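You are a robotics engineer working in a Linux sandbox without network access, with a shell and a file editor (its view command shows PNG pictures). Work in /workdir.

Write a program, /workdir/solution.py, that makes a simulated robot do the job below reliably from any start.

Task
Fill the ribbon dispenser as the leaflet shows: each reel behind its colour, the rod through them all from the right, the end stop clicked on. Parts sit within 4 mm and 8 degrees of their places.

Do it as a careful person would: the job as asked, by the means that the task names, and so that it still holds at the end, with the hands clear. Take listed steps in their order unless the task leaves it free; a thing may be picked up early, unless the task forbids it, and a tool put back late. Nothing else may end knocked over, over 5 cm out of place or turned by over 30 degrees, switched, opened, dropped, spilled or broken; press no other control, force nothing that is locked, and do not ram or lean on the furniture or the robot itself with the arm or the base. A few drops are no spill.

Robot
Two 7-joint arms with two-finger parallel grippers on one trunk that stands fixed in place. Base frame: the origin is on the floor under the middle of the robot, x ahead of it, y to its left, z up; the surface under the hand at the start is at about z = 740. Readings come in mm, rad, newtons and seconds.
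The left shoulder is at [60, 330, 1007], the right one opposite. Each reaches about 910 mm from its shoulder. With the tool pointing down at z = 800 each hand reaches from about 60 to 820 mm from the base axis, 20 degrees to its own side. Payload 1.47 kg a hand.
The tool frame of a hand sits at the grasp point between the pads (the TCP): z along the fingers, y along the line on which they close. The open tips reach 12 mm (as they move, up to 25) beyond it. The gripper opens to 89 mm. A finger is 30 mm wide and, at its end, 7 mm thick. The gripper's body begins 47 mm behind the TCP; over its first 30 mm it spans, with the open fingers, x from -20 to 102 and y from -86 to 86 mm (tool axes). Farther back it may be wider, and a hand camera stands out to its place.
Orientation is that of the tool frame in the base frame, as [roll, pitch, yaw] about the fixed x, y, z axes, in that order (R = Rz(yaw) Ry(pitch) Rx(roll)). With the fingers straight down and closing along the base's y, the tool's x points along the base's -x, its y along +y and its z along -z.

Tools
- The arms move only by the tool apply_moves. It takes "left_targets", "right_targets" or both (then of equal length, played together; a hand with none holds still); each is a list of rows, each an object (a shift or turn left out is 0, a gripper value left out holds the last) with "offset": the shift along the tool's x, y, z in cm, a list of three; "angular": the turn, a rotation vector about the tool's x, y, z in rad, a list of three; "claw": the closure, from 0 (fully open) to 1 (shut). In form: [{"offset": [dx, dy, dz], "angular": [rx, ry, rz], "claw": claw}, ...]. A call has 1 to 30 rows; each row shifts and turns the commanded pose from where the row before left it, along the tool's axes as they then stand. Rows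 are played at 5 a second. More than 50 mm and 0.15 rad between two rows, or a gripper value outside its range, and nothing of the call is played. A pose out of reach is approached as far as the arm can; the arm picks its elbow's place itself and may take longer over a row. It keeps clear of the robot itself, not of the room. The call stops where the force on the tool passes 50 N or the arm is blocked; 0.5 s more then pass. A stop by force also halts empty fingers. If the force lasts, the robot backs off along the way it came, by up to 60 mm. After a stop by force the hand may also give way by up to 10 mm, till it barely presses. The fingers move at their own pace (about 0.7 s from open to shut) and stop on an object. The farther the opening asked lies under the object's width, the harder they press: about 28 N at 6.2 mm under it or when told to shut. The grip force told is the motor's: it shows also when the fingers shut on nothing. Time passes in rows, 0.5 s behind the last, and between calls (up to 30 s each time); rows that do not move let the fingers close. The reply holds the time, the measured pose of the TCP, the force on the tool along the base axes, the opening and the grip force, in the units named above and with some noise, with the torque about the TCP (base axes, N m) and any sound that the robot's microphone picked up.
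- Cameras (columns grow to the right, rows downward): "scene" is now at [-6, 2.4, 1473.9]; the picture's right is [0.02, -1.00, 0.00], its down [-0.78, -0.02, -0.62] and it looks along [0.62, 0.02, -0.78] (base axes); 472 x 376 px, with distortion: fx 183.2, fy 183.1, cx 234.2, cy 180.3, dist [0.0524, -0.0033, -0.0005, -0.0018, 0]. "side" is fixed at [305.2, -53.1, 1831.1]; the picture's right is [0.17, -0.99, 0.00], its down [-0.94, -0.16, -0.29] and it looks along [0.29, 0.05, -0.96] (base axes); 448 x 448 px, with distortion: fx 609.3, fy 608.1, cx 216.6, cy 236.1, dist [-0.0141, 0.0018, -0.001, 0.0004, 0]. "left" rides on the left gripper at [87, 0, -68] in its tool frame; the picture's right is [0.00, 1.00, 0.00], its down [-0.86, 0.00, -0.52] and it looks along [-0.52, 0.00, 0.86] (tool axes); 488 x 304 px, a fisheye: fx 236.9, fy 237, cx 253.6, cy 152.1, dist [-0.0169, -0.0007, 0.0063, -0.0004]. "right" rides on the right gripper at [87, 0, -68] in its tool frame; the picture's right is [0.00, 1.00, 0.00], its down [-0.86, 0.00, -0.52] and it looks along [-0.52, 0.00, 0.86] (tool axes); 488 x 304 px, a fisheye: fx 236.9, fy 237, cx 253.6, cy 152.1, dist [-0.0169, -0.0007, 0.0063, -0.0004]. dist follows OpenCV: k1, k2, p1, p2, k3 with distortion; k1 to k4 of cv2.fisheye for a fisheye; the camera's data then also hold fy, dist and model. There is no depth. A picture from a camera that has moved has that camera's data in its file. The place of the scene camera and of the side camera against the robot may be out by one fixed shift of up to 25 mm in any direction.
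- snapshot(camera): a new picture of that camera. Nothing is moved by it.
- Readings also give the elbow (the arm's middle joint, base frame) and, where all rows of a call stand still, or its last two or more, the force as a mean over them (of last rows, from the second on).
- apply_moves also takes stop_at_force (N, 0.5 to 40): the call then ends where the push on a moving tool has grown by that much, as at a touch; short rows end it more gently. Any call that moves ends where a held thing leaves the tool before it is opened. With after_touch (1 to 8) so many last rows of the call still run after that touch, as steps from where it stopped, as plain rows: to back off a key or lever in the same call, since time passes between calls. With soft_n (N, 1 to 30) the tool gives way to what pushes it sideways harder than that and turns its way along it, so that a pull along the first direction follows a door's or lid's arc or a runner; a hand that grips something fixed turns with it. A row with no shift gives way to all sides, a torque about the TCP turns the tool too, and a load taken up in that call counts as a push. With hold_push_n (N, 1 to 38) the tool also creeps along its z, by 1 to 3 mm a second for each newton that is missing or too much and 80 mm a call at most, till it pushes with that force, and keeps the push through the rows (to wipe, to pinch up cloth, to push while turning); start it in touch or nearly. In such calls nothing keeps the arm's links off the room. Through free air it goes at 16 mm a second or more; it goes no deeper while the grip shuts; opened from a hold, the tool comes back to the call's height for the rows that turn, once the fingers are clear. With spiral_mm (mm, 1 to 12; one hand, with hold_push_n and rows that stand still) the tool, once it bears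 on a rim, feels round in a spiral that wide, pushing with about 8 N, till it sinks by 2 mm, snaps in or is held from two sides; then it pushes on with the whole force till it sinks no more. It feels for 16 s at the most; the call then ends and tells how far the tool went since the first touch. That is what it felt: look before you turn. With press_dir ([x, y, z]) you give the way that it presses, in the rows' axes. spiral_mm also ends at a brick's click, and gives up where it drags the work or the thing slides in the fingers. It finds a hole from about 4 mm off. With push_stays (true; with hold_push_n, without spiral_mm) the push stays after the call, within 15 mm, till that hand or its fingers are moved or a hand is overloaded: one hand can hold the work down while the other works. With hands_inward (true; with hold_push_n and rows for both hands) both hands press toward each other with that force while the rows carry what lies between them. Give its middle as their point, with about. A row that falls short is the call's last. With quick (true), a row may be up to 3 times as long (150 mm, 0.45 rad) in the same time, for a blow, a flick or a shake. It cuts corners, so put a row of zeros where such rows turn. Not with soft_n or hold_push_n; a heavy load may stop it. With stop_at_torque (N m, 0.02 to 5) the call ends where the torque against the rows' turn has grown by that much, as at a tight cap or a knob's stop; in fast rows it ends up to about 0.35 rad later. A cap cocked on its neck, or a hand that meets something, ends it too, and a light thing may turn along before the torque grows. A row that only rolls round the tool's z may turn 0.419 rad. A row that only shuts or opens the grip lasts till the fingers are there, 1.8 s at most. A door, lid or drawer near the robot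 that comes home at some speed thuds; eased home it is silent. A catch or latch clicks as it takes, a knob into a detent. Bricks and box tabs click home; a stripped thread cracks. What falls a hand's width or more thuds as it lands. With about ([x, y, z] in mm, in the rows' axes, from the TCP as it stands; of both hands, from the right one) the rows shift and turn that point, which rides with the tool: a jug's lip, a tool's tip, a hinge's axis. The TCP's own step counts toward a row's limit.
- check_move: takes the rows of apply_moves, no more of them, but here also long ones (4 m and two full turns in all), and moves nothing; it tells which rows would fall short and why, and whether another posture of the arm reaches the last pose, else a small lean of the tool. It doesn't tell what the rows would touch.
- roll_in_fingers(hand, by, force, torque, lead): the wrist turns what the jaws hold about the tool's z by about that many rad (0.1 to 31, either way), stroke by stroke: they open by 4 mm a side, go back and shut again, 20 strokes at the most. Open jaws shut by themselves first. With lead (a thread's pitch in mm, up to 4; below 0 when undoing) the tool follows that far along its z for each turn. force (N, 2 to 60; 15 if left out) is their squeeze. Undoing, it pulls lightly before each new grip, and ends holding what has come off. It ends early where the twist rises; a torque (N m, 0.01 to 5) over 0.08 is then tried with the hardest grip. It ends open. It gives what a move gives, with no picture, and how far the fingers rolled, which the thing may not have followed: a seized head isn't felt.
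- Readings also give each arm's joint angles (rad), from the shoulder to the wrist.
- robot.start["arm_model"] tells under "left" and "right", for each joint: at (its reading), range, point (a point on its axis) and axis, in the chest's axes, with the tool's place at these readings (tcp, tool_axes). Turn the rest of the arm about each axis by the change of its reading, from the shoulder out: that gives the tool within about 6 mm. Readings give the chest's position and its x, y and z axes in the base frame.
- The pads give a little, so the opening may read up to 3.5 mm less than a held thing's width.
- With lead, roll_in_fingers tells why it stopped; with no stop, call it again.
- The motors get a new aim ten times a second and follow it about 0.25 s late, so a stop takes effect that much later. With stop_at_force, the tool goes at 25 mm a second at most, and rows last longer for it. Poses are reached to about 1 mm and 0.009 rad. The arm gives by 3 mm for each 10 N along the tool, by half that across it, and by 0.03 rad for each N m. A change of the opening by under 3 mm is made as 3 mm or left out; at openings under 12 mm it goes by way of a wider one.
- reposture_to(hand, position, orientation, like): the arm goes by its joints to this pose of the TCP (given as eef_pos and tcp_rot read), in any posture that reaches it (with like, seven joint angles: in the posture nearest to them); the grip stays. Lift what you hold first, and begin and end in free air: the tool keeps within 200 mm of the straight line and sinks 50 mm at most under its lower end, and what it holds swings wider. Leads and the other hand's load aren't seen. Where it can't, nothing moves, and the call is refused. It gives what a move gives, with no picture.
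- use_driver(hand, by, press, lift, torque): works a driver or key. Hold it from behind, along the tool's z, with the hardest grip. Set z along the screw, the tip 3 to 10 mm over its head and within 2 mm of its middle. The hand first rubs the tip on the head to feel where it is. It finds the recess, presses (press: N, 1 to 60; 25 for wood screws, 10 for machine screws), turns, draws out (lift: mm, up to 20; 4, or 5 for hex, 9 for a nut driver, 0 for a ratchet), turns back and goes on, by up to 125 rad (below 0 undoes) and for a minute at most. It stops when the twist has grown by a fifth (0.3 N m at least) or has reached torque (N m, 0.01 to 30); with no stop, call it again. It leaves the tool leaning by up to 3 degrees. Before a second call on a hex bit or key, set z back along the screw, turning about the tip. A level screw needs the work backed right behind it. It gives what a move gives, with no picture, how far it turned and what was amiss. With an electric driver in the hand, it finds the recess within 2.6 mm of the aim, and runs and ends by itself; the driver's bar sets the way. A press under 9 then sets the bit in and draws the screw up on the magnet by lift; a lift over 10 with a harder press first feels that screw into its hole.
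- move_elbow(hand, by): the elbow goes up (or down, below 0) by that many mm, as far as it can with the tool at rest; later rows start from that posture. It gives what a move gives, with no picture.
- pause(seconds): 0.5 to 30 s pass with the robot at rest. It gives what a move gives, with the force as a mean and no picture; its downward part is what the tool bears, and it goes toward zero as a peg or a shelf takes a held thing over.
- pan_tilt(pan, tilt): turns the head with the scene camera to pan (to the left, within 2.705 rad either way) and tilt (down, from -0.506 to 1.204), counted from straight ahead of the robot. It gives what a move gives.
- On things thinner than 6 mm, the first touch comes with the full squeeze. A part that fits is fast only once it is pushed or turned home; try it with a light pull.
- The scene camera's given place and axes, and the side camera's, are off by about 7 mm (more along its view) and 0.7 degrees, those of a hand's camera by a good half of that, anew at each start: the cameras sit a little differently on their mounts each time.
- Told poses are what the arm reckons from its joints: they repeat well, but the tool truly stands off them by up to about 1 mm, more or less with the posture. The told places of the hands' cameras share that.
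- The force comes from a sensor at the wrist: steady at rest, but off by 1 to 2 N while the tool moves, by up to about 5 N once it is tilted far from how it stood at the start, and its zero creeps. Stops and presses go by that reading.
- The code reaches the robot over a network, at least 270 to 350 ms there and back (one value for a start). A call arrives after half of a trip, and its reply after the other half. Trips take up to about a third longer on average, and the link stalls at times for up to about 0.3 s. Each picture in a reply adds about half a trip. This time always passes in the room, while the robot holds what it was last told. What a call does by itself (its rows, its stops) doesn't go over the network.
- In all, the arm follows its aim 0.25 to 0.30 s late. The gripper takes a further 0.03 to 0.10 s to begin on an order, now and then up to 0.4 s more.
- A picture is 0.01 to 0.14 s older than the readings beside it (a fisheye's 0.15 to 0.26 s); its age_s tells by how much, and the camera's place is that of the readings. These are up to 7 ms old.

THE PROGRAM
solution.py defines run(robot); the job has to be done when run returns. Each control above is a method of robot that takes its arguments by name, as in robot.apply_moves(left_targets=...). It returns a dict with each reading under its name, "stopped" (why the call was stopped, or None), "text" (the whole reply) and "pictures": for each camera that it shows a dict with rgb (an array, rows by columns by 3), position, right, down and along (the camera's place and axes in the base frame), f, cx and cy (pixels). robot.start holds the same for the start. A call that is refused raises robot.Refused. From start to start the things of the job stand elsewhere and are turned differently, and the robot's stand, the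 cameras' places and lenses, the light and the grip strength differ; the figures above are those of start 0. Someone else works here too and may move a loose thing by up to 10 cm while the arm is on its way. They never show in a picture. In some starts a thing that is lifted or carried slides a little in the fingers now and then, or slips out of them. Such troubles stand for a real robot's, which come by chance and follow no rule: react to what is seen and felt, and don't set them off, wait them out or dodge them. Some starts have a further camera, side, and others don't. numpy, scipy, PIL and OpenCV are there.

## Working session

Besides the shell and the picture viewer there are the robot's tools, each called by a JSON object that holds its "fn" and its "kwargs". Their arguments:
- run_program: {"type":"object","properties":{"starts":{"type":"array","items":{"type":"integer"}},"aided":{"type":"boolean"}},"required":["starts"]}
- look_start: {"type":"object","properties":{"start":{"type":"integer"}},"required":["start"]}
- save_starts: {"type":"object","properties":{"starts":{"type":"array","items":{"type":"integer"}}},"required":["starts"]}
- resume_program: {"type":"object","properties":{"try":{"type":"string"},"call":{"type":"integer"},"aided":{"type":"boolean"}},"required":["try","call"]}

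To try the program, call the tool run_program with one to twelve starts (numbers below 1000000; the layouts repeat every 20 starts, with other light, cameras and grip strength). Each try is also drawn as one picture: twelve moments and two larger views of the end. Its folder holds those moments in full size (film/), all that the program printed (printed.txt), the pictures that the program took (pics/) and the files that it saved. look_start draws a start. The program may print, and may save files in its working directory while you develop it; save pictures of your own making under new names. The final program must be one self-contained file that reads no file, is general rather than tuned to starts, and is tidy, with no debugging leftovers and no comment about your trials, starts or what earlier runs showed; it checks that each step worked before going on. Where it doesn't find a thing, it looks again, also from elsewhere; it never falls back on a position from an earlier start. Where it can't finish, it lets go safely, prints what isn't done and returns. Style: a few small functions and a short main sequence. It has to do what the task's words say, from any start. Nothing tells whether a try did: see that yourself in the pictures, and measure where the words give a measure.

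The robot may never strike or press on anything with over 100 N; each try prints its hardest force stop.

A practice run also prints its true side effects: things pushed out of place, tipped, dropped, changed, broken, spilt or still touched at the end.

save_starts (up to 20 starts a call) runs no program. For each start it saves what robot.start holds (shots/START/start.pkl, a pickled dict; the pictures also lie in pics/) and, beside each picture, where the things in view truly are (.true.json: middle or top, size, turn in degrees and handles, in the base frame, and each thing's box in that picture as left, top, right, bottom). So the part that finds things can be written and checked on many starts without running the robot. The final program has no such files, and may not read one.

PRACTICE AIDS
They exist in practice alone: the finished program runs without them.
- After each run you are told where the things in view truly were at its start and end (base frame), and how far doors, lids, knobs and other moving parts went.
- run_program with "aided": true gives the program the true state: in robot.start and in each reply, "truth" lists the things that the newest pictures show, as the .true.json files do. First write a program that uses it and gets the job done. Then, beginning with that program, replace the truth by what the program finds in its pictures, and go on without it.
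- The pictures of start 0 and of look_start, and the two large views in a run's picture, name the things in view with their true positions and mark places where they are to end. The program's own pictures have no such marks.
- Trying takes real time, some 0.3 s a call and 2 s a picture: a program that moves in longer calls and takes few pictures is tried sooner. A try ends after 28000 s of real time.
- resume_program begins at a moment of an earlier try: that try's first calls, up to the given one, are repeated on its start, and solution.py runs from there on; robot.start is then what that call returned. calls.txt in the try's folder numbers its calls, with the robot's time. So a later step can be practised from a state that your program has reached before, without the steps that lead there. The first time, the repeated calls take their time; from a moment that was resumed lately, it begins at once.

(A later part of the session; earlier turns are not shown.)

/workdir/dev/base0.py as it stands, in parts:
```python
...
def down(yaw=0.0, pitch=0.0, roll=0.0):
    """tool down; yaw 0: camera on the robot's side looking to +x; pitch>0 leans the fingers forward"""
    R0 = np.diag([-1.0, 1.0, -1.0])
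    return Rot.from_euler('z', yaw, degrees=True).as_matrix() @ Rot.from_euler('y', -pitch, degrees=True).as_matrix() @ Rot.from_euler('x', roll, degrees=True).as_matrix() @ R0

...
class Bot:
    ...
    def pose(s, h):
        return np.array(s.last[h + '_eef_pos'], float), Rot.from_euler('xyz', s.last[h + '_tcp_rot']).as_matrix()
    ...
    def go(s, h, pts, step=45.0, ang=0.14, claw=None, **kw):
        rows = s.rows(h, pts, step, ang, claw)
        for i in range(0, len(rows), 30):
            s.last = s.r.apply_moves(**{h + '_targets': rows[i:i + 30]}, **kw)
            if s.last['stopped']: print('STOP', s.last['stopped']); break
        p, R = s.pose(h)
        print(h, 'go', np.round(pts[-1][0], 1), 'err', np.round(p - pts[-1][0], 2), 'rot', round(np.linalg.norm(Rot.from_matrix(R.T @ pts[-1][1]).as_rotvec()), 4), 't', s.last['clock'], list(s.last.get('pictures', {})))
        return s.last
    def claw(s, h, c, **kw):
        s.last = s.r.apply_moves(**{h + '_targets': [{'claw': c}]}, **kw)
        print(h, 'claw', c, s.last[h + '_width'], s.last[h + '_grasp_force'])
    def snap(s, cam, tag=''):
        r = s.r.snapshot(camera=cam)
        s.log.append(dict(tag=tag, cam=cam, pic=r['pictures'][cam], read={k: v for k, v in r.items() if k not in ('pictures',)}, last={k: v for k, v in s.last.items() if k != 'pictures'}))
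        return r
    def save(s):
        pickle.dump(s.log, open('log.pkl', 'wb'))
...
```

View /workdir/v/a.png

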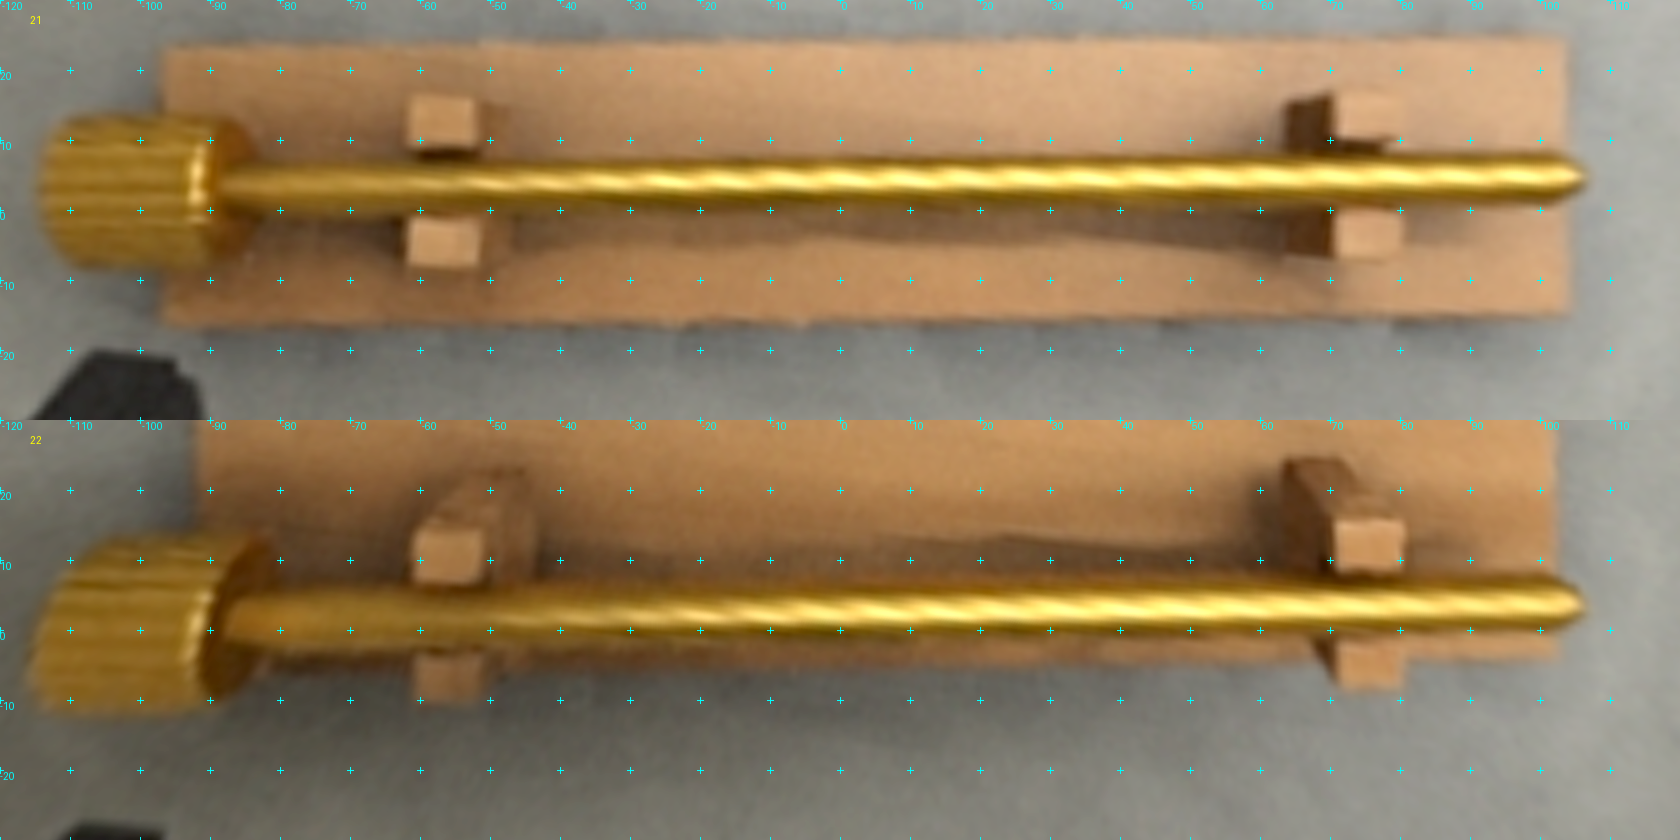

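View /workdir/v/b.png

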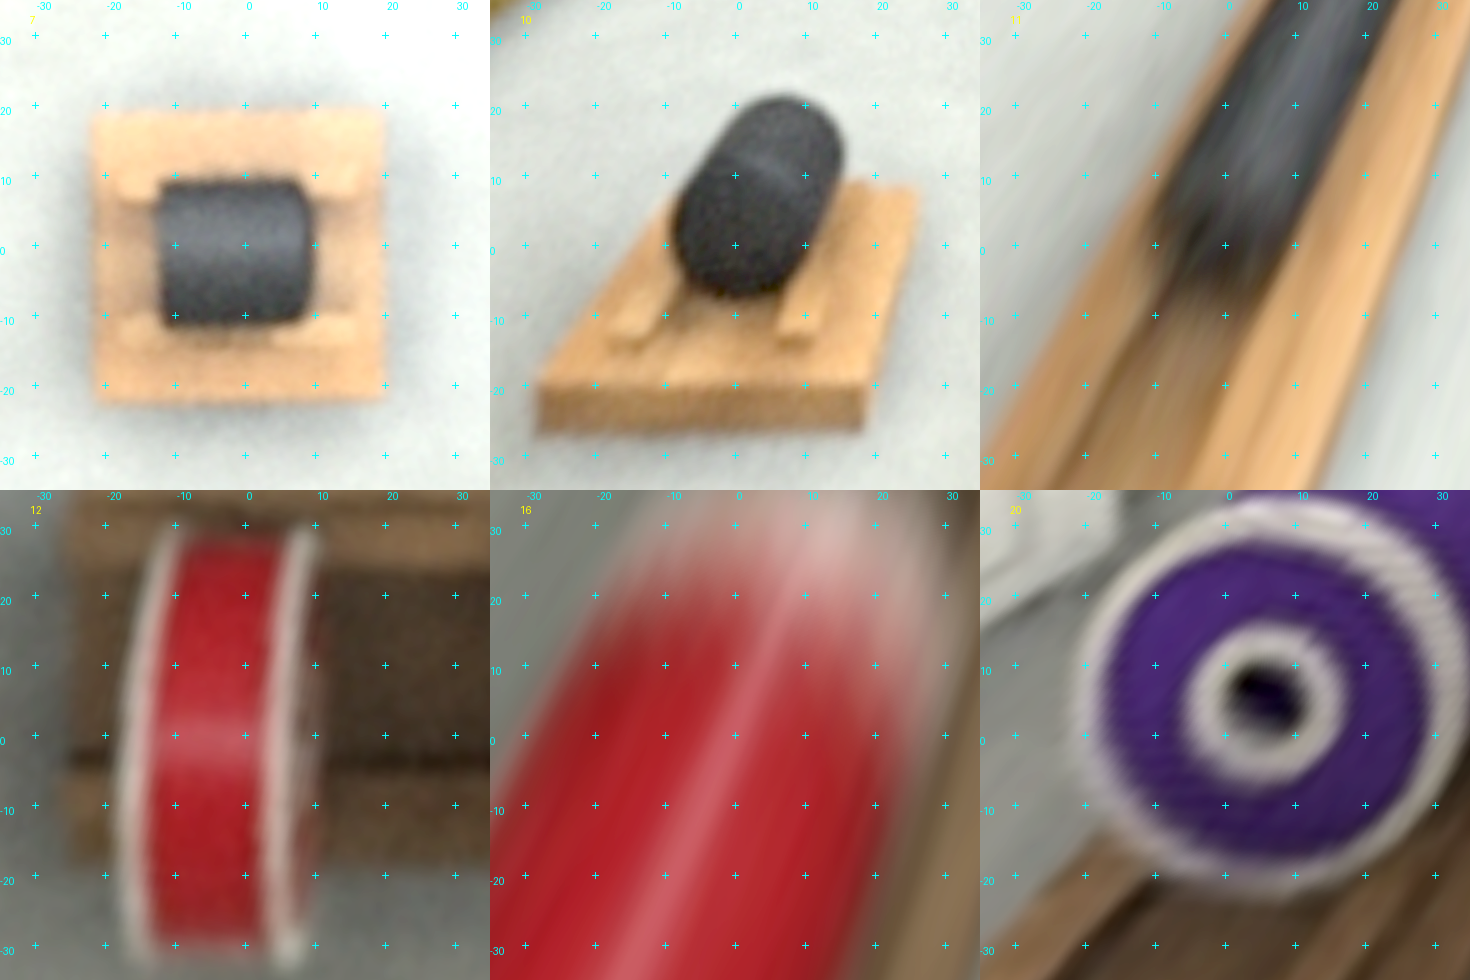

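```bash
cd /workdir/dev && cat > e2.py <<'EOF'
def run(robot):
    b = Bot(robot); T = robot.start['truth']
    g = lambda n: [t for t in T if t['name'].startswith(n)][0]
    t0=time.time()
    def J(h): print('   J', b.last[h+'_joint angles'], b.last[h+'_elbow'], b.last[h+'_force'], b.last[h+'_torque'])
    def err(h,p,R):
        q,Q=b.pose(h); return np.round(q-p,2), np.round(Rot.from_matrix(Q@R.T).as_rotvec()*1000,1)
    try:
        h='left'; J(h)
        p,R=b.pose(h)
        for rows in ([{'angular':[0,0,1.57]}],[{'angular':[0,0,-4.71]}],[{'offset':[-60,0,0]}], [{'offset':[0,0,10]},{'offset':[0,-80,0]}]):
            r=robot.check_move(left_targets=rows); print({k:v for k,v in r.items() if k not in('truth',)})
        P=np.array([400,330,900.]); R=down(-90)
        b.last=robot.reposture_to(hand=h,position=P.tolist(),orientation=Rot.from_matrix(R).as_euler('xyz').tolist(),like=[0,0,0,1.5,0,1.5,1.57]); print(b.last['text'][:420]); J(h)
        for i in range(3):
            b.last=robot.apply_moves(left_targets=[{}]); print('zero',err(h,P,R))
        for i in range(4):
            b.go(h,[(P,R)]); print('fix',err(h,P,R))
        for i in range(5):
            b.last=robot.apply_moves(left_targets=[{'offset':[0.03,0,0]}]); print('x .3',err(h,P,R))
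        for i in range(5):
            b.last=robot.apply_moves(left_targets=[{'offset':[0,0,-0.03]}]); print('z .3',err(h,P,R))
        for i in range(5):
            b.last=robot.apply_moves(left_targets=[{'angular':[0,0.002,0]}]); print('ry 2',err(h,P,R))
        for i in range(5):
            b.last=robot.apply_moves(left_targets=[{'angular':[0,0,0.002]}]); print('rz 2',err(h,P,R))
        for cl in (0,0.2,0.37,0.6,0.75,1.0):
            b.claw(h,cl); b.go(h,[(np.array([400,330,775.]),R)])
            b.go(h,[(np.array([400,330,745.]),R)],step=2,stop_at_force=3); print(b.last[h+'_width'],b.last[h+'_eef_pos'],b.last[h+'_force'])
            b.last=robot.pause(seconds=0.5); print('   ',b.last[h+'_eef_pos'],b.last[h+'_force'])
            b.go(h,[(np.array([400,330,775.]),R)])
        print('real',time.time()-t0)
        b.claw(h,0.15)
        D=g('ribbon disp'); c=np.array(D['centre']); y=D['yaw']; a=np.radians(y)
        c=c+8*np.array([-np.sin(a),np.cos(a),0]); R=down(y)
        b.go(h,[(np.array([400,330,900.]),R),(np.r_[c[:2],900],R)]); J(h); b.snap(h,'above')
        b.go(h,[(np.r_[c[:2],830],R)]); b.snap(h,'above2')
        b.go(h,[(np.r_[c[:2],782],R)],step=5,stop_at_force=4); b.snap(h,'at'); J(h)
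        b.claw(h,1.0); J(h)
        b.go(h,[(np.r_[c[:2],800],R)],step=6); b.last=robot.pause(seconds=1); J(h); b.snap(h,'lifted')
        b.go(h,[(np.r_[c[:2],850],R)],step=10)
        c2=np.array([470,-20]); R2=down(y-45)
        b.go(h,[(np.r_[c2,850],R),(np.r_[c2,850],R2),(np.r_[c2,795],R2)],step=20,ang=0.08); J(h); b.snap(h,'moved')
        b.go(h,[(np.r_[c2,775],R2)],step=2,stop_at_force=5); J(h); print(b.last['text'])
        b.claw(h,0.15); b.go(h,[(np.r_[c2,900],R2)]); b.snap(h,'end')
        print('real',time.time()-t0)
    finally:
        b.save()
EOF
cat base0.py e2.py > ../solution.py
```

```text
(no output)
```

{"fn": "run_program", "kwargs": {"starts": [7], "aided": true}}

```text
start 7: the program ran to its end; ended at 104 s after 80 calls; force stops 0; side effects: none; picture: runs/003_start7/film.png
truly, at the start (base frame, mm): ribbon dispenser middle [633.0, -4.0, 780.0], turned -103.0 degrees; pink satin reel middle [696.0, 341.0, 775.0], turned 108.0 degrees; yellow satin reel middle [713.0, 289.0, 775.0], turned 109.0 degrees; red satin reel middle [731.0, 237.0, 775.0], turned 109.0 degrees; purple satin reel middle [708.0, -182.0, 775.0], turned 102.0 degrees; green satin reel middle [719.0, -236.0, 775.0], turned 102.0 degrees; blue satin reel middle [731.0, -290.0, 775.0], turned 102.0 degrees; dispenser rod middle [589.0, -310.0, 768.0], turned 7.0 degrees; end stop middle [513.0, 138.0, 759.0], turned 161.0 degrees; notions box middle [430.0, 672.0, 800.0], turned 0.0 degrees; rod rest middle [587.0, -304.0, 755.0], turned -83.0 degrees; reel holder middle [719.0, -236.0, 746.0], turned -78.0 degrees; paper bag pack middle [695.0, 610.0, 755.0], turned -88.0 degrees
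truly, at the end (base frame, mm): ribbon dispenser middle [507.0, 12.0, 780.0], turned -148.0 degrees; pink satin reel middle [696.0, 341.0, 775.0], turned 108.0 degrees; yellow satin reel middle [713.0, 289.0, 775.0], turned 109.0 degrees; red satin reel middle [731.0, 237.0, 775.0], turned 109.0 degrees; purple satin reel middle [708.0, -182.0, 775.0], turned 102.0 degrees; green satin reel middle [719.0, -236.0, 775.0], turned 102.0 degrees; blue satin reel middle [731.0, -290.0, 775.0], turned 102.0 degrees; dispenser rod middle [589.0, -310.0, 768.0], turned 7.0 degrees; end stop middle [513.0, 138.0, 759.0], turned 161.0 degrees; cap rest middle [514.0, 138.0, 746.0], turned -108.0 degrees; rod rest middle [587.0, -304.0, 755.0], turned -83.0 degrees; reel holder middle [719.0, -236.0, 746.0], turned -78.0 degrees; reel holder middle [713.0, 289.0, 746.0], turned -71.0 degrees
 t 75.6 []
real 78.75804281234741
left claw 0.15 75.6 0.0
left go [640.8  -5.8 900. ] err [-1.29  0.4   0.3 ] rot 0.0041 t 80.8 []
   J [-2.168, -0.958, 2.265, 1.058, 0.693, 1.4, 1.571] [239.2, 138.0, 1148.1] [-0.2, 0.0, 0.4] [-0.01, -0.05, 0.0]
left go [640.8  -5.8 830. ] err [ 0.01 -0.9   0.8 ] rot 0.006 t 82.5 []
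left go [640.8  -5.8 782. ] err [ 0.51  0.2  -0.5 ] rot 0.0025 t 85.7 []
   J [-2.152, -1.091, 2.33, 1.18, 0.775, 1.169, 1.515] [244.0, 120.0, 1109.9] [-0.3, 0.1, 0.2] [-0.02, -0.05, 0.0]
left claw 1.0 53.5 23.7
   J [-2.152, -1.096, 2.325, 1.173, 0.771, 1.185, 1.534] [244.1, 120.2, 1109.0] [-6.4, 2.8, 2.3] [0.03, -0.05, 0.53]
left go [640.8  -5.8 800. ] err [ 1.01 -0.9  -2.8 ] rot 0.0212 t 89.7 []
   J [-2.149, -1.072, 2.311, 1.164, 0.764, 1.208, 1.511] [242.2, 122.1, 1116.0] [-0.1, -0.7, -7.6] [-0.16, 0.03, -0.04]
left go [640.8  -5.8 850. ] err [ 0.21  0.1  -0.8 ] rot 0.0065 t 94.0 []
left go [470 -20 795] err [-1.2 -1.4  3.4] rot 0.0183 t 99.2 []
   J [-1.681, -0.639, 2.314, 1.92, 0.597, 0.852, 0.88] [120.9, 131.8, 1221.0] [-3.1, -2.0, -4.8] [-0.03, 0.06, 0.04]
STOP stopped in row 3 (left hand): the force on the tool changed by as much as was asked; the commanded pose now lies on the row's line, as far along as the tool got
left go [470 -20 775] err [-0.6  0.1 22.5] rot 0.018 t 101.1 []
   J [-1.681, -0.641, 2.313, 1.925, 0.6, 0.846, 0.871] [120.9, 131.8, 1221.0] [0.8, -0.1, -8.8] [-0.12, 0.16, -0.11]
clock: 101.1
left_eef_pos: [469.4, -19.9, 797.5]
left_tcp_rot: [-3.136, -0.017, 0.557]
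left_force: [0.8, -0.1, -8.8]
left_torque: [-0.12, 0.16, -0.11]
left_width: 52.1
left_grasp_force: 25.9
left_joint angles: [-1.681, -0.641, 2.313, 1.925, 0.6, 0.846, 0.871]
left_elbow: [120.9, 131.8, 1221.0]
right_eef_pos: [437.0, -240.7, 1078.8]
right_tcp_rot: [-3.138, 0.002, 3.14]
right_force: [0.2, 0.1, 0.0]
right_torque: [-0.01, 0.03, 0.0]
right_width: 88.8
right_grasp_force: 0.1
right_joint angles: [1.642, -0.754, -0.96, 1.991, -0.6, 1.632, -2.344]
right_elbow: [115.9, -505.0, 1240.9]
left joints allow a turn about the tool's z of: [4.189, -2.443]
chest position: [-0.1, -0.1, 1007.0]
chest axes: [[1.0, 0.0, -0.0001], [0.0, 1.0, 0.0], [0.0001, 0.0, 1.0]]
head pan, tilt: [0.059, 0.705]
stopped in row 3 (left hand): the force on the tool changed by as much as was asked; the commanded pose now lies on the row's line, as far along as the tool got
left claw 0.15 75.6 0.1
left go [470 -20 900] err [-0.2  0.6  0. ] rot 0.0063 t 103.9 []
real 120.53770518302917
```

```bash
cd /workdir; cut -c1-420 runs/003_start7/printed.txt | grep -v "^right_\|^chest\|^head"
```

```text
   J [-0.904, -0.269, 0.148, 2.117, 0.04, 1.29, 2.368] [49.0, 303.0, 1303.0] [0.0, 0.0, 0.0] [0.0, 0.0, 0.0]
{'stopped': None, 'text': 'every row is in reach', 'every row is in reach': '', 'pictures': {}}
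{'stopped': None, 'text': 'left hand would fall short: row 1 (row 1: joint 1, 7 at its end (1 is at the shoulder); short by 1.0 mm and 2.915 rad; another posture of the arm reaches the last pose)', 'left hand would fall short': 'row 1 (row 1: joint 1, 7 at its end (1 is at the shoulder); short by 1.0 mm and 2.915 rad; another posture of the arm reaches the last pose)', 'pictures': {}}
{'stopped': None, 'text': 'left hand would fall short: row 1 (row 1: the arm is stretched; short by 290.0 mm and 0.0 rad; no clear posture reaches the last pose from here)', 'left hand would fall short': 'row 1 (row 1: the arm is stretched; short by 290.0 mm and 0.0 rad; no clear posture reaches the last pose from here)', 'pictures': {}}
{'stopped': None, 'text': 'left hand would fall short: row 2 (row 2: joint 7 at its end (1 is at the shoulder); short by 190.0 mm and 0.0 rad; no clear posture reaches the last pose from here; it does with the tool turned by [-0.262, 0.0, 0.0] rad about the base axes)', 'left hand would fall short': 'row 2 (row 2: joint 7 at its end (1 is at the shoulder); short by 190.0 mm and 0.0 rad; no clear posture reaches the l
clock: 3.5
left_eef_pos: [399.3, 330.0, 899.2]
left_tcp_rot: [-3.141, -0.002, 1.569]
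left_force: [0.1, -0.1, 0.1]
left_torque: [0.01, 0.01, 0.0]
left_width: 88.8
left_grasp_force: 0.0
left_joint angles: [-1.025, -0.627, 0.97, 2.567, 0.592, 1.045, 1.089]
left_elbow: [20.0, 181.0, 1262.0]
   J [-1.025, -0.627, 0.97, 2.567, 0.592, 1.045, 1.089] [20.0, 181.0, 1262.0] [0.1, -0.1, 0.1] [0.01, 0.01, 0.0]
zero (array([-0.4,  0.1, -0.3]), array([ 0. , -1.6,  0.2]))
zero (array([-0.4,  0.1, -0.3]), array([ 0. , -1.6,  0.2]))
zero (array([-0.4,  0.1, -0.3]), array([ 0. , -1.6,  0.2]))
left go [400. 330. 900.] err [0.6 0.2 0.7] rot 0.0016 t 7.7 []
fix (array([0.6, 0.2, 0.7]), array([ 0. , -1.6,  0.2]))
left go [400. 330. 900.] err [-0.5  0.3 -0.4] rot 0.0016 t 8.7 []
fix (array([-0.5,  0.3, -0.4]), array([ 0. , -1.6,  0.2]))
left go [400. 330. 900.] err [ 0.2 -1.3 -0.1] rot 0.0066 t 9.7 []
fix (array([ 0.2, -1.3, -0.1]), array([-0. ,  6.6,  0.2]))
left go [400. 330. 900.] err [-0.1  0.2  0. ] rot 0.0016 t 10.8 []
fix (array([-0.1,  0.2,  0. ]), array([ 0. , -1.6,  0.2]))
x .3 (array([0.1, 1.3, 0.1]), array([ 0. , -1.6,  0.2]))
x .3 (array([0.1, 1.2, 0. ]), array([ 0. , -1.6,  0.2]))
x .3 (array([0.1, 1.2, 0. ]), array([ 0. , -1.6,  0.2]))
x .3 (array([-0.2,  2.2,  0.2]), array([ 0. , -1.6,  0.2]))
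x .3 (array([-0.2,  2.1,  0.1]), array([ 0. , -1.6,  0.2]))
z .3 (array([-0.2,  2.1,  0.1]), array([ 0. , -1.6,  0.2]))
z .3 (array([0.1, 1.9, 1.1]), array([ 0. , -1.6,  0.2]))
z .3 (array([0. , 1.9, 1. ]), array([ 0. , -1.6,  0.2]))
z .3 (array([0. , 1.9, 1. ]), array([ 0. , -1.6,  0.2]))
z .3 (array([-0.3,  2. ,  2. ]), array([ 0. , -1.6,  0.2]))
ry 2 (array([-0.4,  2. ,  1.9]), array([ 0. , -1.6,  0.2]))
ry 2 (array([-0.4,  2. ,  1.9]), array([ 0. , -1.6,  0.2]))
ry 2 (array([-0.4,  2. ,  1.9]), array([ 0. , -1.6,  0.2]))
ry 2 (array([-0.4,  1.8,  1.9]), array([10. , -1.6,  0.2]))
ry 2 (array([-0.4,  1.9,  1.9]), array([ 8. , -1.6,  0.2]))
rz 2 (array([-0.4,  1.9,  1.9]), array([ 8. , -1.6,  0.2]))
rz 2 (array([-0.4,  1.9,  1.9]), array([ 8. , -1.6,  0.2]))
rz 2 (array([-0.4,  1.9,  1.9]), array([ 9. , -1.6, -8.8]))
rz 2 (array([-0.4,  1.9,  1.9]), array([ 9. , -1.6, -8.8]))
rz 2 (array([-0.4,  1.9,  1.9]), array([ 9. , -1.6, -8.8]))
left claw 0 88.8 0.0
left go [400. 330. 775.] err [ 0.1  0.2 -0.3] rot 0.0059 t 33.9 []
STOP stopped in row 13 (left hand): the force on the tool changed by as much as was asked; the commanded pose now lies on the row's line, as far along as the tool got
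left go [400. 330. 745.] err [1.1 0.7 7.4] rot 0.0006 t 37.4 []
88.8 [401.1, 330.7, 752.4] [0.1, -0.2, 0.5]
    [401.0, 330.8, 752.4] [0.1, -0.1, 0.5]
left go [400. 330. 775.] err [-0.5 -1.  -0.1] rot 0.0046 t 39.7 []
left claw 0.2 70.8 0.1
left go [400. 330. 775.] err [-0.6  0.1  0. ] rot 0.0036 t 42.2 []
STOP stopped in row 11 (left hand): the force on the tool changed by as much as was asked; the commanded pose now lies on the row's line, as far along as the tool got
left go [400. 330. 745.] err [ 0.4  1.  13.7] rot 0.0016 t 45.1 []
70.8 [400.4, 331.0, 758.7] [0.3, 0.4, 1.4]
    [400.3, 330.9, 758.8] [0.6, 0.4, 1.5]
left go [400. 330. 775.] err [-0.3 -0.6  0. ] rot 0.004 t 47.7 []
left claw 0.37 55.9 0.1
left go [400. 330. 775.] err [-0.2 -0.4  0. ] rot 0.0036 t 50.0 []
STOP stopped in row 9 (left hand): the force on the tool changed by as much as was asked; the commanded pose now lies on the row's line, as far along as the tool got
left go [400. 330. 745.] err [-0.2  0.  17. ] rot 0.0036 t 52.5 []
55.9 [399.8, 330.0, 762.0] [-0.1, 0.4, 1.2]
    [399.8, 329.8, 762.0] [-0.2, 0.7, 1.3]
left go [400. 330. 775.] err [-0.3 -0.2 -0.2] rot 0.004 t 54.9 []
left claw 0.6 36.0 0.1
left go [400. 330. 775.] err [0.7 0.1 0.1] rot 0.0056 t 57.1 []
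STOP stopped in row 7 (left hand): the force on the tool changed by as much as was asked; the commanded pose now lies on the row's line, as far along as the tool got
left go [400. 330. 745.] err [ 0.4  0.  19.7] rot 0.0036 t 59.4 []
36.0 [400.4, 330.0, 764.7] [0.1, 0.4, 0.9]
    [400.3, 329.9, 764.7] [0.0, 0.1, 0.7]
left go [400. 330. 775.] err [-0.6  0.1 -0.5] rot 0.0063 t 61.7 []
left claw 0.75 22.1 0.0
left go [400. 330. 775.] err [-0.3  0.4  0.2] rot 0.005 t 64.0 []
STOP stopped in row 7 (left hand): the force on the tool changed by as much as was asked; the commanded pose now lies on the row's line, as far along as the tool got
left go [400. 330. 745.] err [-0.1  0.5 20.2] rot 0.0046 t 66.3 []
22.1 [399.9, 330.5, 765.2] [0.1, 0.2, 0.5]
    [399.9, 330.5, 765.2] [0.0, 0.1, 0.4]
left go [400. 330. 775.] err [ 0.1 -0.1  0.4] rot 0.004 t 68.6 []
left claw 1.0 0.0 22.8
left go [400. 330. 775.] err [ 0.1  0.7 -0.6] rot 0.008 t 70.9 []
STOP stopped in row 7 (left hand): the force on the tool changed by as much as was asked; the commanded pose now lies on the row's line, as far along as the tool got
left go [400. 330. 745.] err [-0.1  0.  19.5] rot 0.0063 t 73.1 []
0.0 [399.9, 330.0, 764.5] [-0.1, -0.1, 0.1]
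    [399.9, 329.9, 764.5] [0.0, -0.2, 0.3]
left go [400. 330. 775.] err [-0.1 -0.1 -0.4] rot 0.004 t 75.6 []
real 78.75804281234741
left claw 0.15 75.6 0.0
left go [640.8  -5.8 900. ] err [-1.29  0.4   0.3 ] rot 0.0041 t 80.8 []
   J [-2.168, -0.958, 2.265, 1.058, 0.693, 1.4, 1.571] [239.2, 138.0, 1148.1] [-0.2, 0.0, 0.4] [-0.01, -0.05, 0.0]
left go [640.8  -5.8 830. ] err [ 0.01 -0.9   0.8 ] rot 0.006 t 82.5 []
left go [640.8  -5.8 782. ] err [ 0.51  0.2  -0.5 ] rot 0.0025 t 85.7 []
   J [-2.152, -1.091, 2.33, 1.18, 0.775, 1.169, 1.515] [244.0, 120.0, 1109.9] [-0.3, 0.1, 0.2] [-0.02, -0.05, 0.0]
left claw 1.0 53.5 23.7
   J [-2.152, -1.096, 2.325, 1.173, 0.771, 1.185, 1.534] [244.1, 120.2, 1109.0] [-6.4, 2.8, 2.3] [0.03, -0.05, 0.53]
left go [640.8  -5.8 800. ] err [ 1.01 -0.9  -2.8 ] rot 0.0212 t 89.7 []
   J [-2.149, -1.072, 2.311, 1.164, 0.764, 1.208, 1.511] [242.2, 122.1, 1116.0] [-0.1, -0.7, -7.6] [-0.16, 0.03, -0.04]
left go [640.8  -5.8 850. ] err [ 0.21  0.1  -0.8 ] rot 0.0065 t 94.0 []
left go [470 -20 795] err [-1.2 -1.4  3.4] rot 0.0183 t 99.2 []
   J [-1.681, -0.639, 2.314, 1.92, 0.597, 0.852, 0.88] [120.9, 131.8, 1221.0] [-3.1, -2.0, -4.8] [-0.03, 0.06, 0.04]
STOP stopped in row 3 (left hand): the force on the tool changed by as much as was asked; the commanded pose now lies on the row's line, as far along as the tool got
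left go [470 -20 775] err [-0.6  0.1 22.5] rot 0.018 t 101.1 []
   J [-1.681, -0.641, 2.313, 1.925, 0.6, 0.846, 0.871] [120.9, 131.8, 1221.0] [0.8, -0.1, -8.8] [-0.12, 0.16, -0.11]
clock: 101.1
left_eef_pos: [469.4, -19.9, 797.5]
left_tcp_rot: [-3.136, -0.017, 0.557]
left_force: [0.8, -0.1, -8.8]
left_torque: [-0.12, 0.16, -0.11]
left_width: 52.1
left_grasp_force: 25.9
left_joint angles: [-1.681, -0.641, 2.313, 1.925, 0.6, 0.846, 0.871]
left_elbow: [120.9, 131.8, 1221.0]
left joints allow a turn about the tool's z of: [4.189, -2.443]
stopped in row 3 (left hand): the force on the tool changed by as much as was asked; the commanded pose now lies on the row's line, as far along as the tool got
left claw 0.15 75.6 0.1
left go [470 -20 900] err [-0.2  0.6  0. ] rot 0.0063 t 103.9 []
real 120.53770518302917
```

```bash
cd /workdir; cat > dev/sheet.py <<'EOF'
import pickle,sys,numpy as np
from PIL import Image, ImageDraw
def sheet(L,idx,name,cols=3,sc=1.3):
    w,h=int(488*sc),int(304*sc); rows=(len(idx)+cols-1)//cols
    W=Image.new('RGB',(w*cols,h*rows))
    for k,i in enumerate(idx):
        im=Image.fromarray(L[i]['pic']['rgb']).resize((w,h),Image.LANCZOS)
        ImageDraw.Draw(im).text((5,5),f'{i} '+L[i]['tag'],fill=(255,0,0))
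        W.paste(im,((k%cols)*w,(k//cols)*h))
    W.save(name)
if __name__=='__main__':
    L=pickle.load(open(sys.argv[1]+'/log.pkl','rb'))
    idx=eval(sys.argv[2]) if len(sys.argv)>2 else range(len(L))
    sheet(L,list(idx),'/workdir/v/a.png',int(sys.argv[3]) if len(sys.argv)>3 else 3,float(sys.argv[4]) if len(sys.argv)>4 else 1.2)
EOF
python3 dev/sheet.py runs/003_start7; python3 -c "
import pickle
L=pickle.load(open('runs/003_start7/log.pkl','rb'))
for l in L: print(l['tag'],[ (t['centre'],t['yaw'],t['tilt'],t['foot_top_z']) for t in l['read']['truth'] if 'ribbon' in t['name']], l['last']['left_eef_pos'])
"
```

```text
above [([633.0, -4.0, 780.0], -103.0, 0, [740.0, 820.0])] [639.5, -5.4, 900.3]
above2 [([634.0, 48.0, 780.0], -97.0, 0, [740.0, 820.0])] [640.8, -6.7, 830.8]
at [([634.0, 48.0, 780.0], -97.0, 0, [740.0, 820.0])] [641.3, -5.6, 781.5]
lifted [([648.0, 47.0, 790.0], -104.0, 8, [739.0, 842.0])] [642.2, -6.9, 800.6]
moved [([511.0, 14.0, 789.0], -148.0, 7, [739.0, 839.0])] [468.8, -21.4, 798.4]
end [([507.0, 12.0, 780.0], -148.0, 0, [740.0, 820.0])] [469.8, -19.4, 900.0]
```

View /workdir/v/a.png

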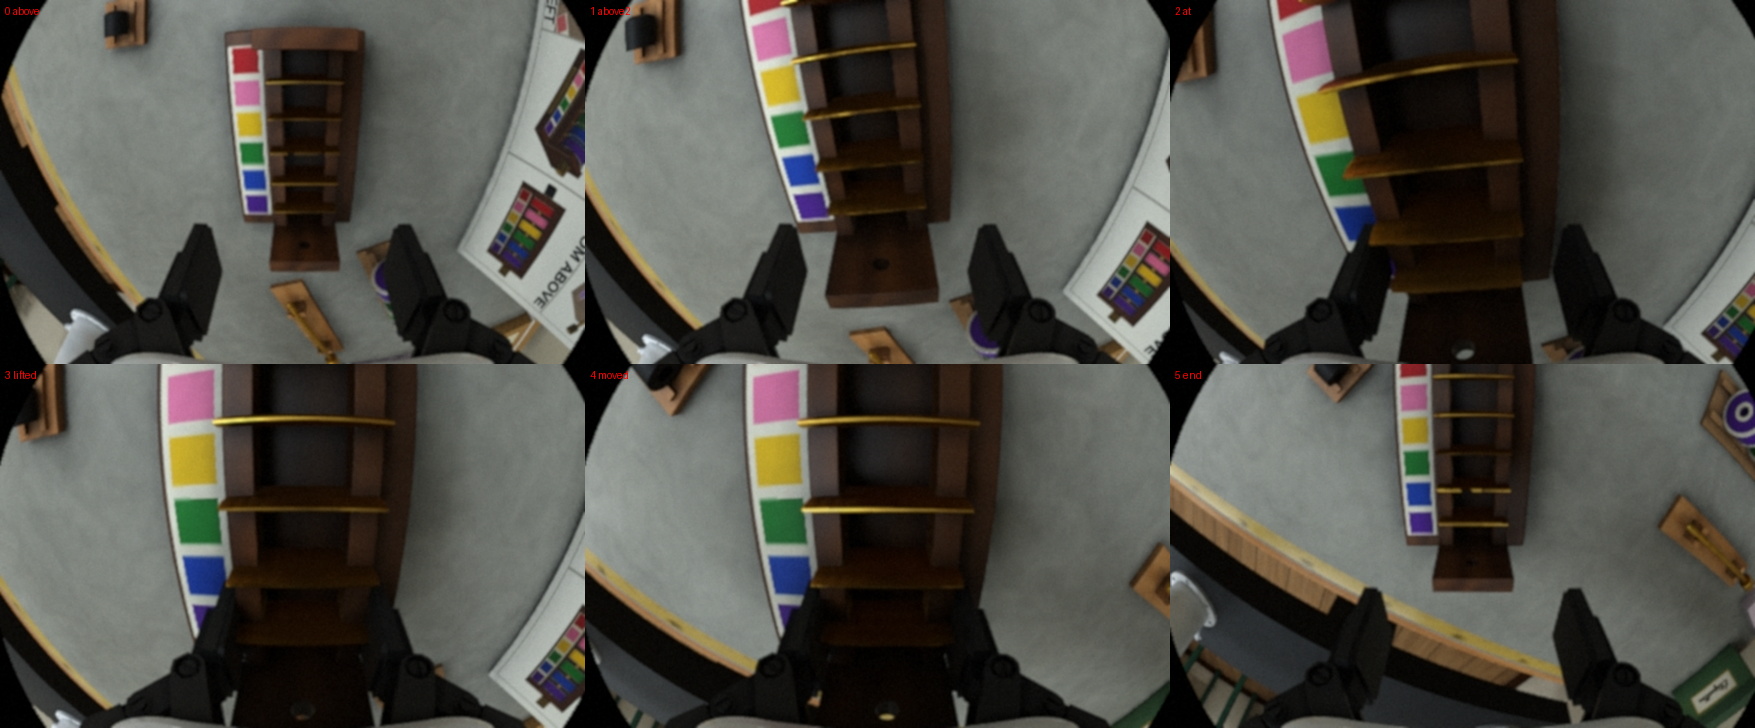

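```bash
cd /workdir/dev && cat > kin.py <<'EOF'
import numpy as np, pickle
from scipy.spatial.transform import Rotation as Rot
from scipy.optimize import least_squares
from base0 import down
S=pickle.load(open('../shots/0/start.pkl','rb'))
def fk(h,q,S=S):
    m=S['arm_model'][h]; T=np.eye(4); pts=[]
    for i in range(7):
        a=np.array(m['axis'][i]); p=np.array(m['point'][i]); pts.append(T[:3,:3]@p+T[:3,3]+[0,0,1007])
        R=Rot.from_rotvec(a/np.linalg.norm(a)*(q[i]-m['at'][i])).as_matrix(); A=np.eye(4); A[:3,:3]=R; A[:3,3]=p-R@p; T=T@A
    return T[:3,:3]@np.array(m['tcp'])+T[:3,3]+[0,0,1007], T[:3,:3]@np.array(m['tool_axes']).T, pts
def ik(h,p,R,q0,w=np.array([0,0,1,0,0,0,0.])):
    def f(q):
        a,A,_=fk(h,q); return np.r_[(a-p),300*Rot.from_matrix(A@R.T).as_rotvec(),w*(q-q0)]
    s=least_squares(f,q0); return s.x,np.abs(s.fun[:6]).max()
if __name__=='__main__':
    for s in range(20):
        st=pickle.load(open(f'../shots/{s}/start.pkl','rb')); print(s,st['chest position'],st['left_joint angles'],st['right_joint angles'])
    for h,sg in (('left',1),('right',-1)):
        for j3 in (0,0.3,-0.3):
            q,e=ik(h,np.array([480,sg*330,980.]),down(-90*sg),np.array([0,0.1,j3,1.6,0,1.5,1.57*sg])); print(h,q.round(2),round(e,2),fk(h,q)[2][3].round())
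EOF
python3 kin.py
```

```text
0 [-0.1, 0.0, 1007.0] [0.651, -0.374, -0.26, 2.061, -0.094, 1.443, -2.723] [-0.681, 0.131, -0.058, 1.737, 0.007, 1.274, 2.4]
1 [-0.0, -0.1, 1007.0] [0.695, -0.25, -0.244, 2.072, -0.061, 1.311, -2.669] [1.365, -0.604, -0.771, 2.084, -0.41, 1.52, -2.429]
2 [-0.1, -0.3, 1007.0] [-0.838, -0.269, 0.162, 1.981, 0.044, 1.426, 2.452] [1.801, -0.85, -1.199, 1.993, -0.777, 1.55, -2.354]
3 [-0.1, -0.1, 1007.0] [1.457, -0.588, -1.054, 2.119, -0.515, 1.368, -2.545] [0.394, -0.056, 0.049, 2.0, 0.003, 1.197, -2.7]
4 [0.1, 0.0, 1007.0] [-0.672, 0.136, -0.061, 1.782, 0.009, 1.223, 2.403] [1.452, -0.344, -0.894, 2.119, -0.279, 1.255, -2.464]
5 [-0.1, 0.1, 1007.0] [1.239, -0.473, -0.855, 2.098, -0.358, 1.379, -2.63] [1.452, -0.344, -0.871, 2.042, -0.267, 1.335, -2.466]
6 [-0.1, 0.0, 1006.9] [0.705, -0.208, -0.23, 2.033, -0.049, 1.309, -2.651] [1.274, -0.827, -0.679, 2.14, -0.482, 1.686, -2.428]
7 [-0.2, -0.1, 1007.0] [-0.904, -0.269, 0.148, 2.117, 0.04, 1.29, 2.368] [1.644, -0.754, -0.962, 1.991, -0.6, 1.632, -2.344]
8 [0.1, -0.1, 1006.9] [1.066, -0.412, -0.391, 2.072, -0.154, 1.454, -2.419] [-0.677, 0.131, -0.058, 1.742, 0.009, 1.269, 2.405]
9 [-0.0, -0.0, 1007.1] [1.145, -0.309, -0.707, 1.972, -0.202, 1.412, -2.646] [-0.925, -0.262, 0.143, 1.939, 0.037, 1.463, 2.349]
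10 [0.0, 0.0, 1007.1] [-0.473, 0.131, -0.265, 1.676, 0.037, 1.339, 2.396] [-1.391, 0.436, 1.703, 1.885, -0.445, 1.34, -2.707]
11 [0.0, 0.1, 1006.9] [0.969, -0.506, -0.688, 2.199, -0.321, 1.356, -2.723] [0.464, -0.037, 0.093, 1.934, 0.003, 1.244, -2.585]
12 [0.1, 0.0, 1007.1] [1.461, -0.723, -0.803, 2.08, -0.496, 1.602, -2.36] [-0.824, -0.271, 0.166, 2.016, 0.044, 1.391, 2.468]
13 [-0.0, 0.0, 1007.1] [0.675, -0.318, -0.258, 2.096, -0.08, 1.354, -2.697] [1.422, -0.515, -0.817, 2.035, -0.368, 1.482, -2.431]
14 [-0.0, 0.1, 1007.0] [1.21, -0.864, -0.641, 2.159, -0.476, 1.717, -2.457] [0.49, -0.024, 0.07, 1.988, 0.002, 1.176, -2.581]
15 [0.0, 0.1, 1007.0] [0.578, -0.55, -0.278, 2.15, -0.145, 1.525, -2.796] [-0.99, -0.286, 0.351, 2.087, 0.101, 1.326, 2.466]
16 [-0.1, -0.1, 1006.9] [1.061, -0.379, -0.379, 2.016, -0.136, 1.48, -2.421] [1.602, -0.67, -1.154, 2.047, -0.609, 1.435, -2.501]
17 [0.0, -0.0, 1007.0] [1.114, -0.635, -0.627, 2.159, -0.356, 1.524, -2.538] [1.456, -0.305, -0.866, 1.993, -0.236, 1.356, -2.478]
18 [-0.0, 0.0, 1007.1] [-0.667, 0.131, -0.058, 1.742, 0.009, 1.269, 2.416] [1.691, -0.66, -0.99, 1.909, -0.539, 1.625, -2.358]
19 [-0.0, 0.0, 1007.0] [-0.475, 0.131, -0.267, 1.677, 0.035, 1.339, 2.396] [-0.935, -0.258, 0.141, 2.19, 0.038, 1.208, 2.33]
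left [ 0.   -0.17 -0.    2.19 -0.    1.12  1.57] 0.0 [  62.  330. 1305.]
left [-0.32 -0.18  0.3   2.19  0.06  1.13  1.52] 0.0 [  62.  314. 1304.]
left [ 0.32 -0.18 -0.3   2.19 -0.06  1.13  1.62] 0.0 [  62.  346. 1304.]
right [ 0.   -0.17 -0.    2.19 -0.    1.12  1.57] 0.0 [  61. -330. 1305.]
right [-0.32 -0.18  0.3   2.19  0.06  1.13 -4.76] 0.0 [  62. -314. 1304.]
right [ 0.32 -0.18 -0.3   2.19 -0.06  1.13  1.62] 0.0 [  62. -346. 1304.]
```

```bash
cd /workdir/dev && cat > e3.py <<'EOF'
def run(robot):
    b = Bot(robot)
    def J(h): print('   J', b.last[h+'_joint angles'], b.last[h+'_elbow'])
    try:
        for h,sg in (('left',1),('right',-1)):
            b.last=robot.reposture_to(hand=h,position=[500,sg*340,990],orientation=Rot.from_matrix(down(-90*sg,-15)).as_euler('xyz').tolist(),like=[0.2,0,-0.1,1.9,0.25,1.2,1.57]); J(h)
        for h,sg in (('left',1),('right',-1)):
            b.snap(h,'survey')
            for y in (180,20):
                b.go(h,[(np.array([500,sg*y,990.]),down(-90*sg,-15))]); J(h); b.snap(h,'survey')
            b.go(h,[(np.array([500,sg*340,990.]),down(-90*sg,-15))]); J(h)
        b.snap('scene','scene')
    finally:
        b.save()
EOF
cat base0.py e3.py > ../solution.py
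```

```text
(no output)
```

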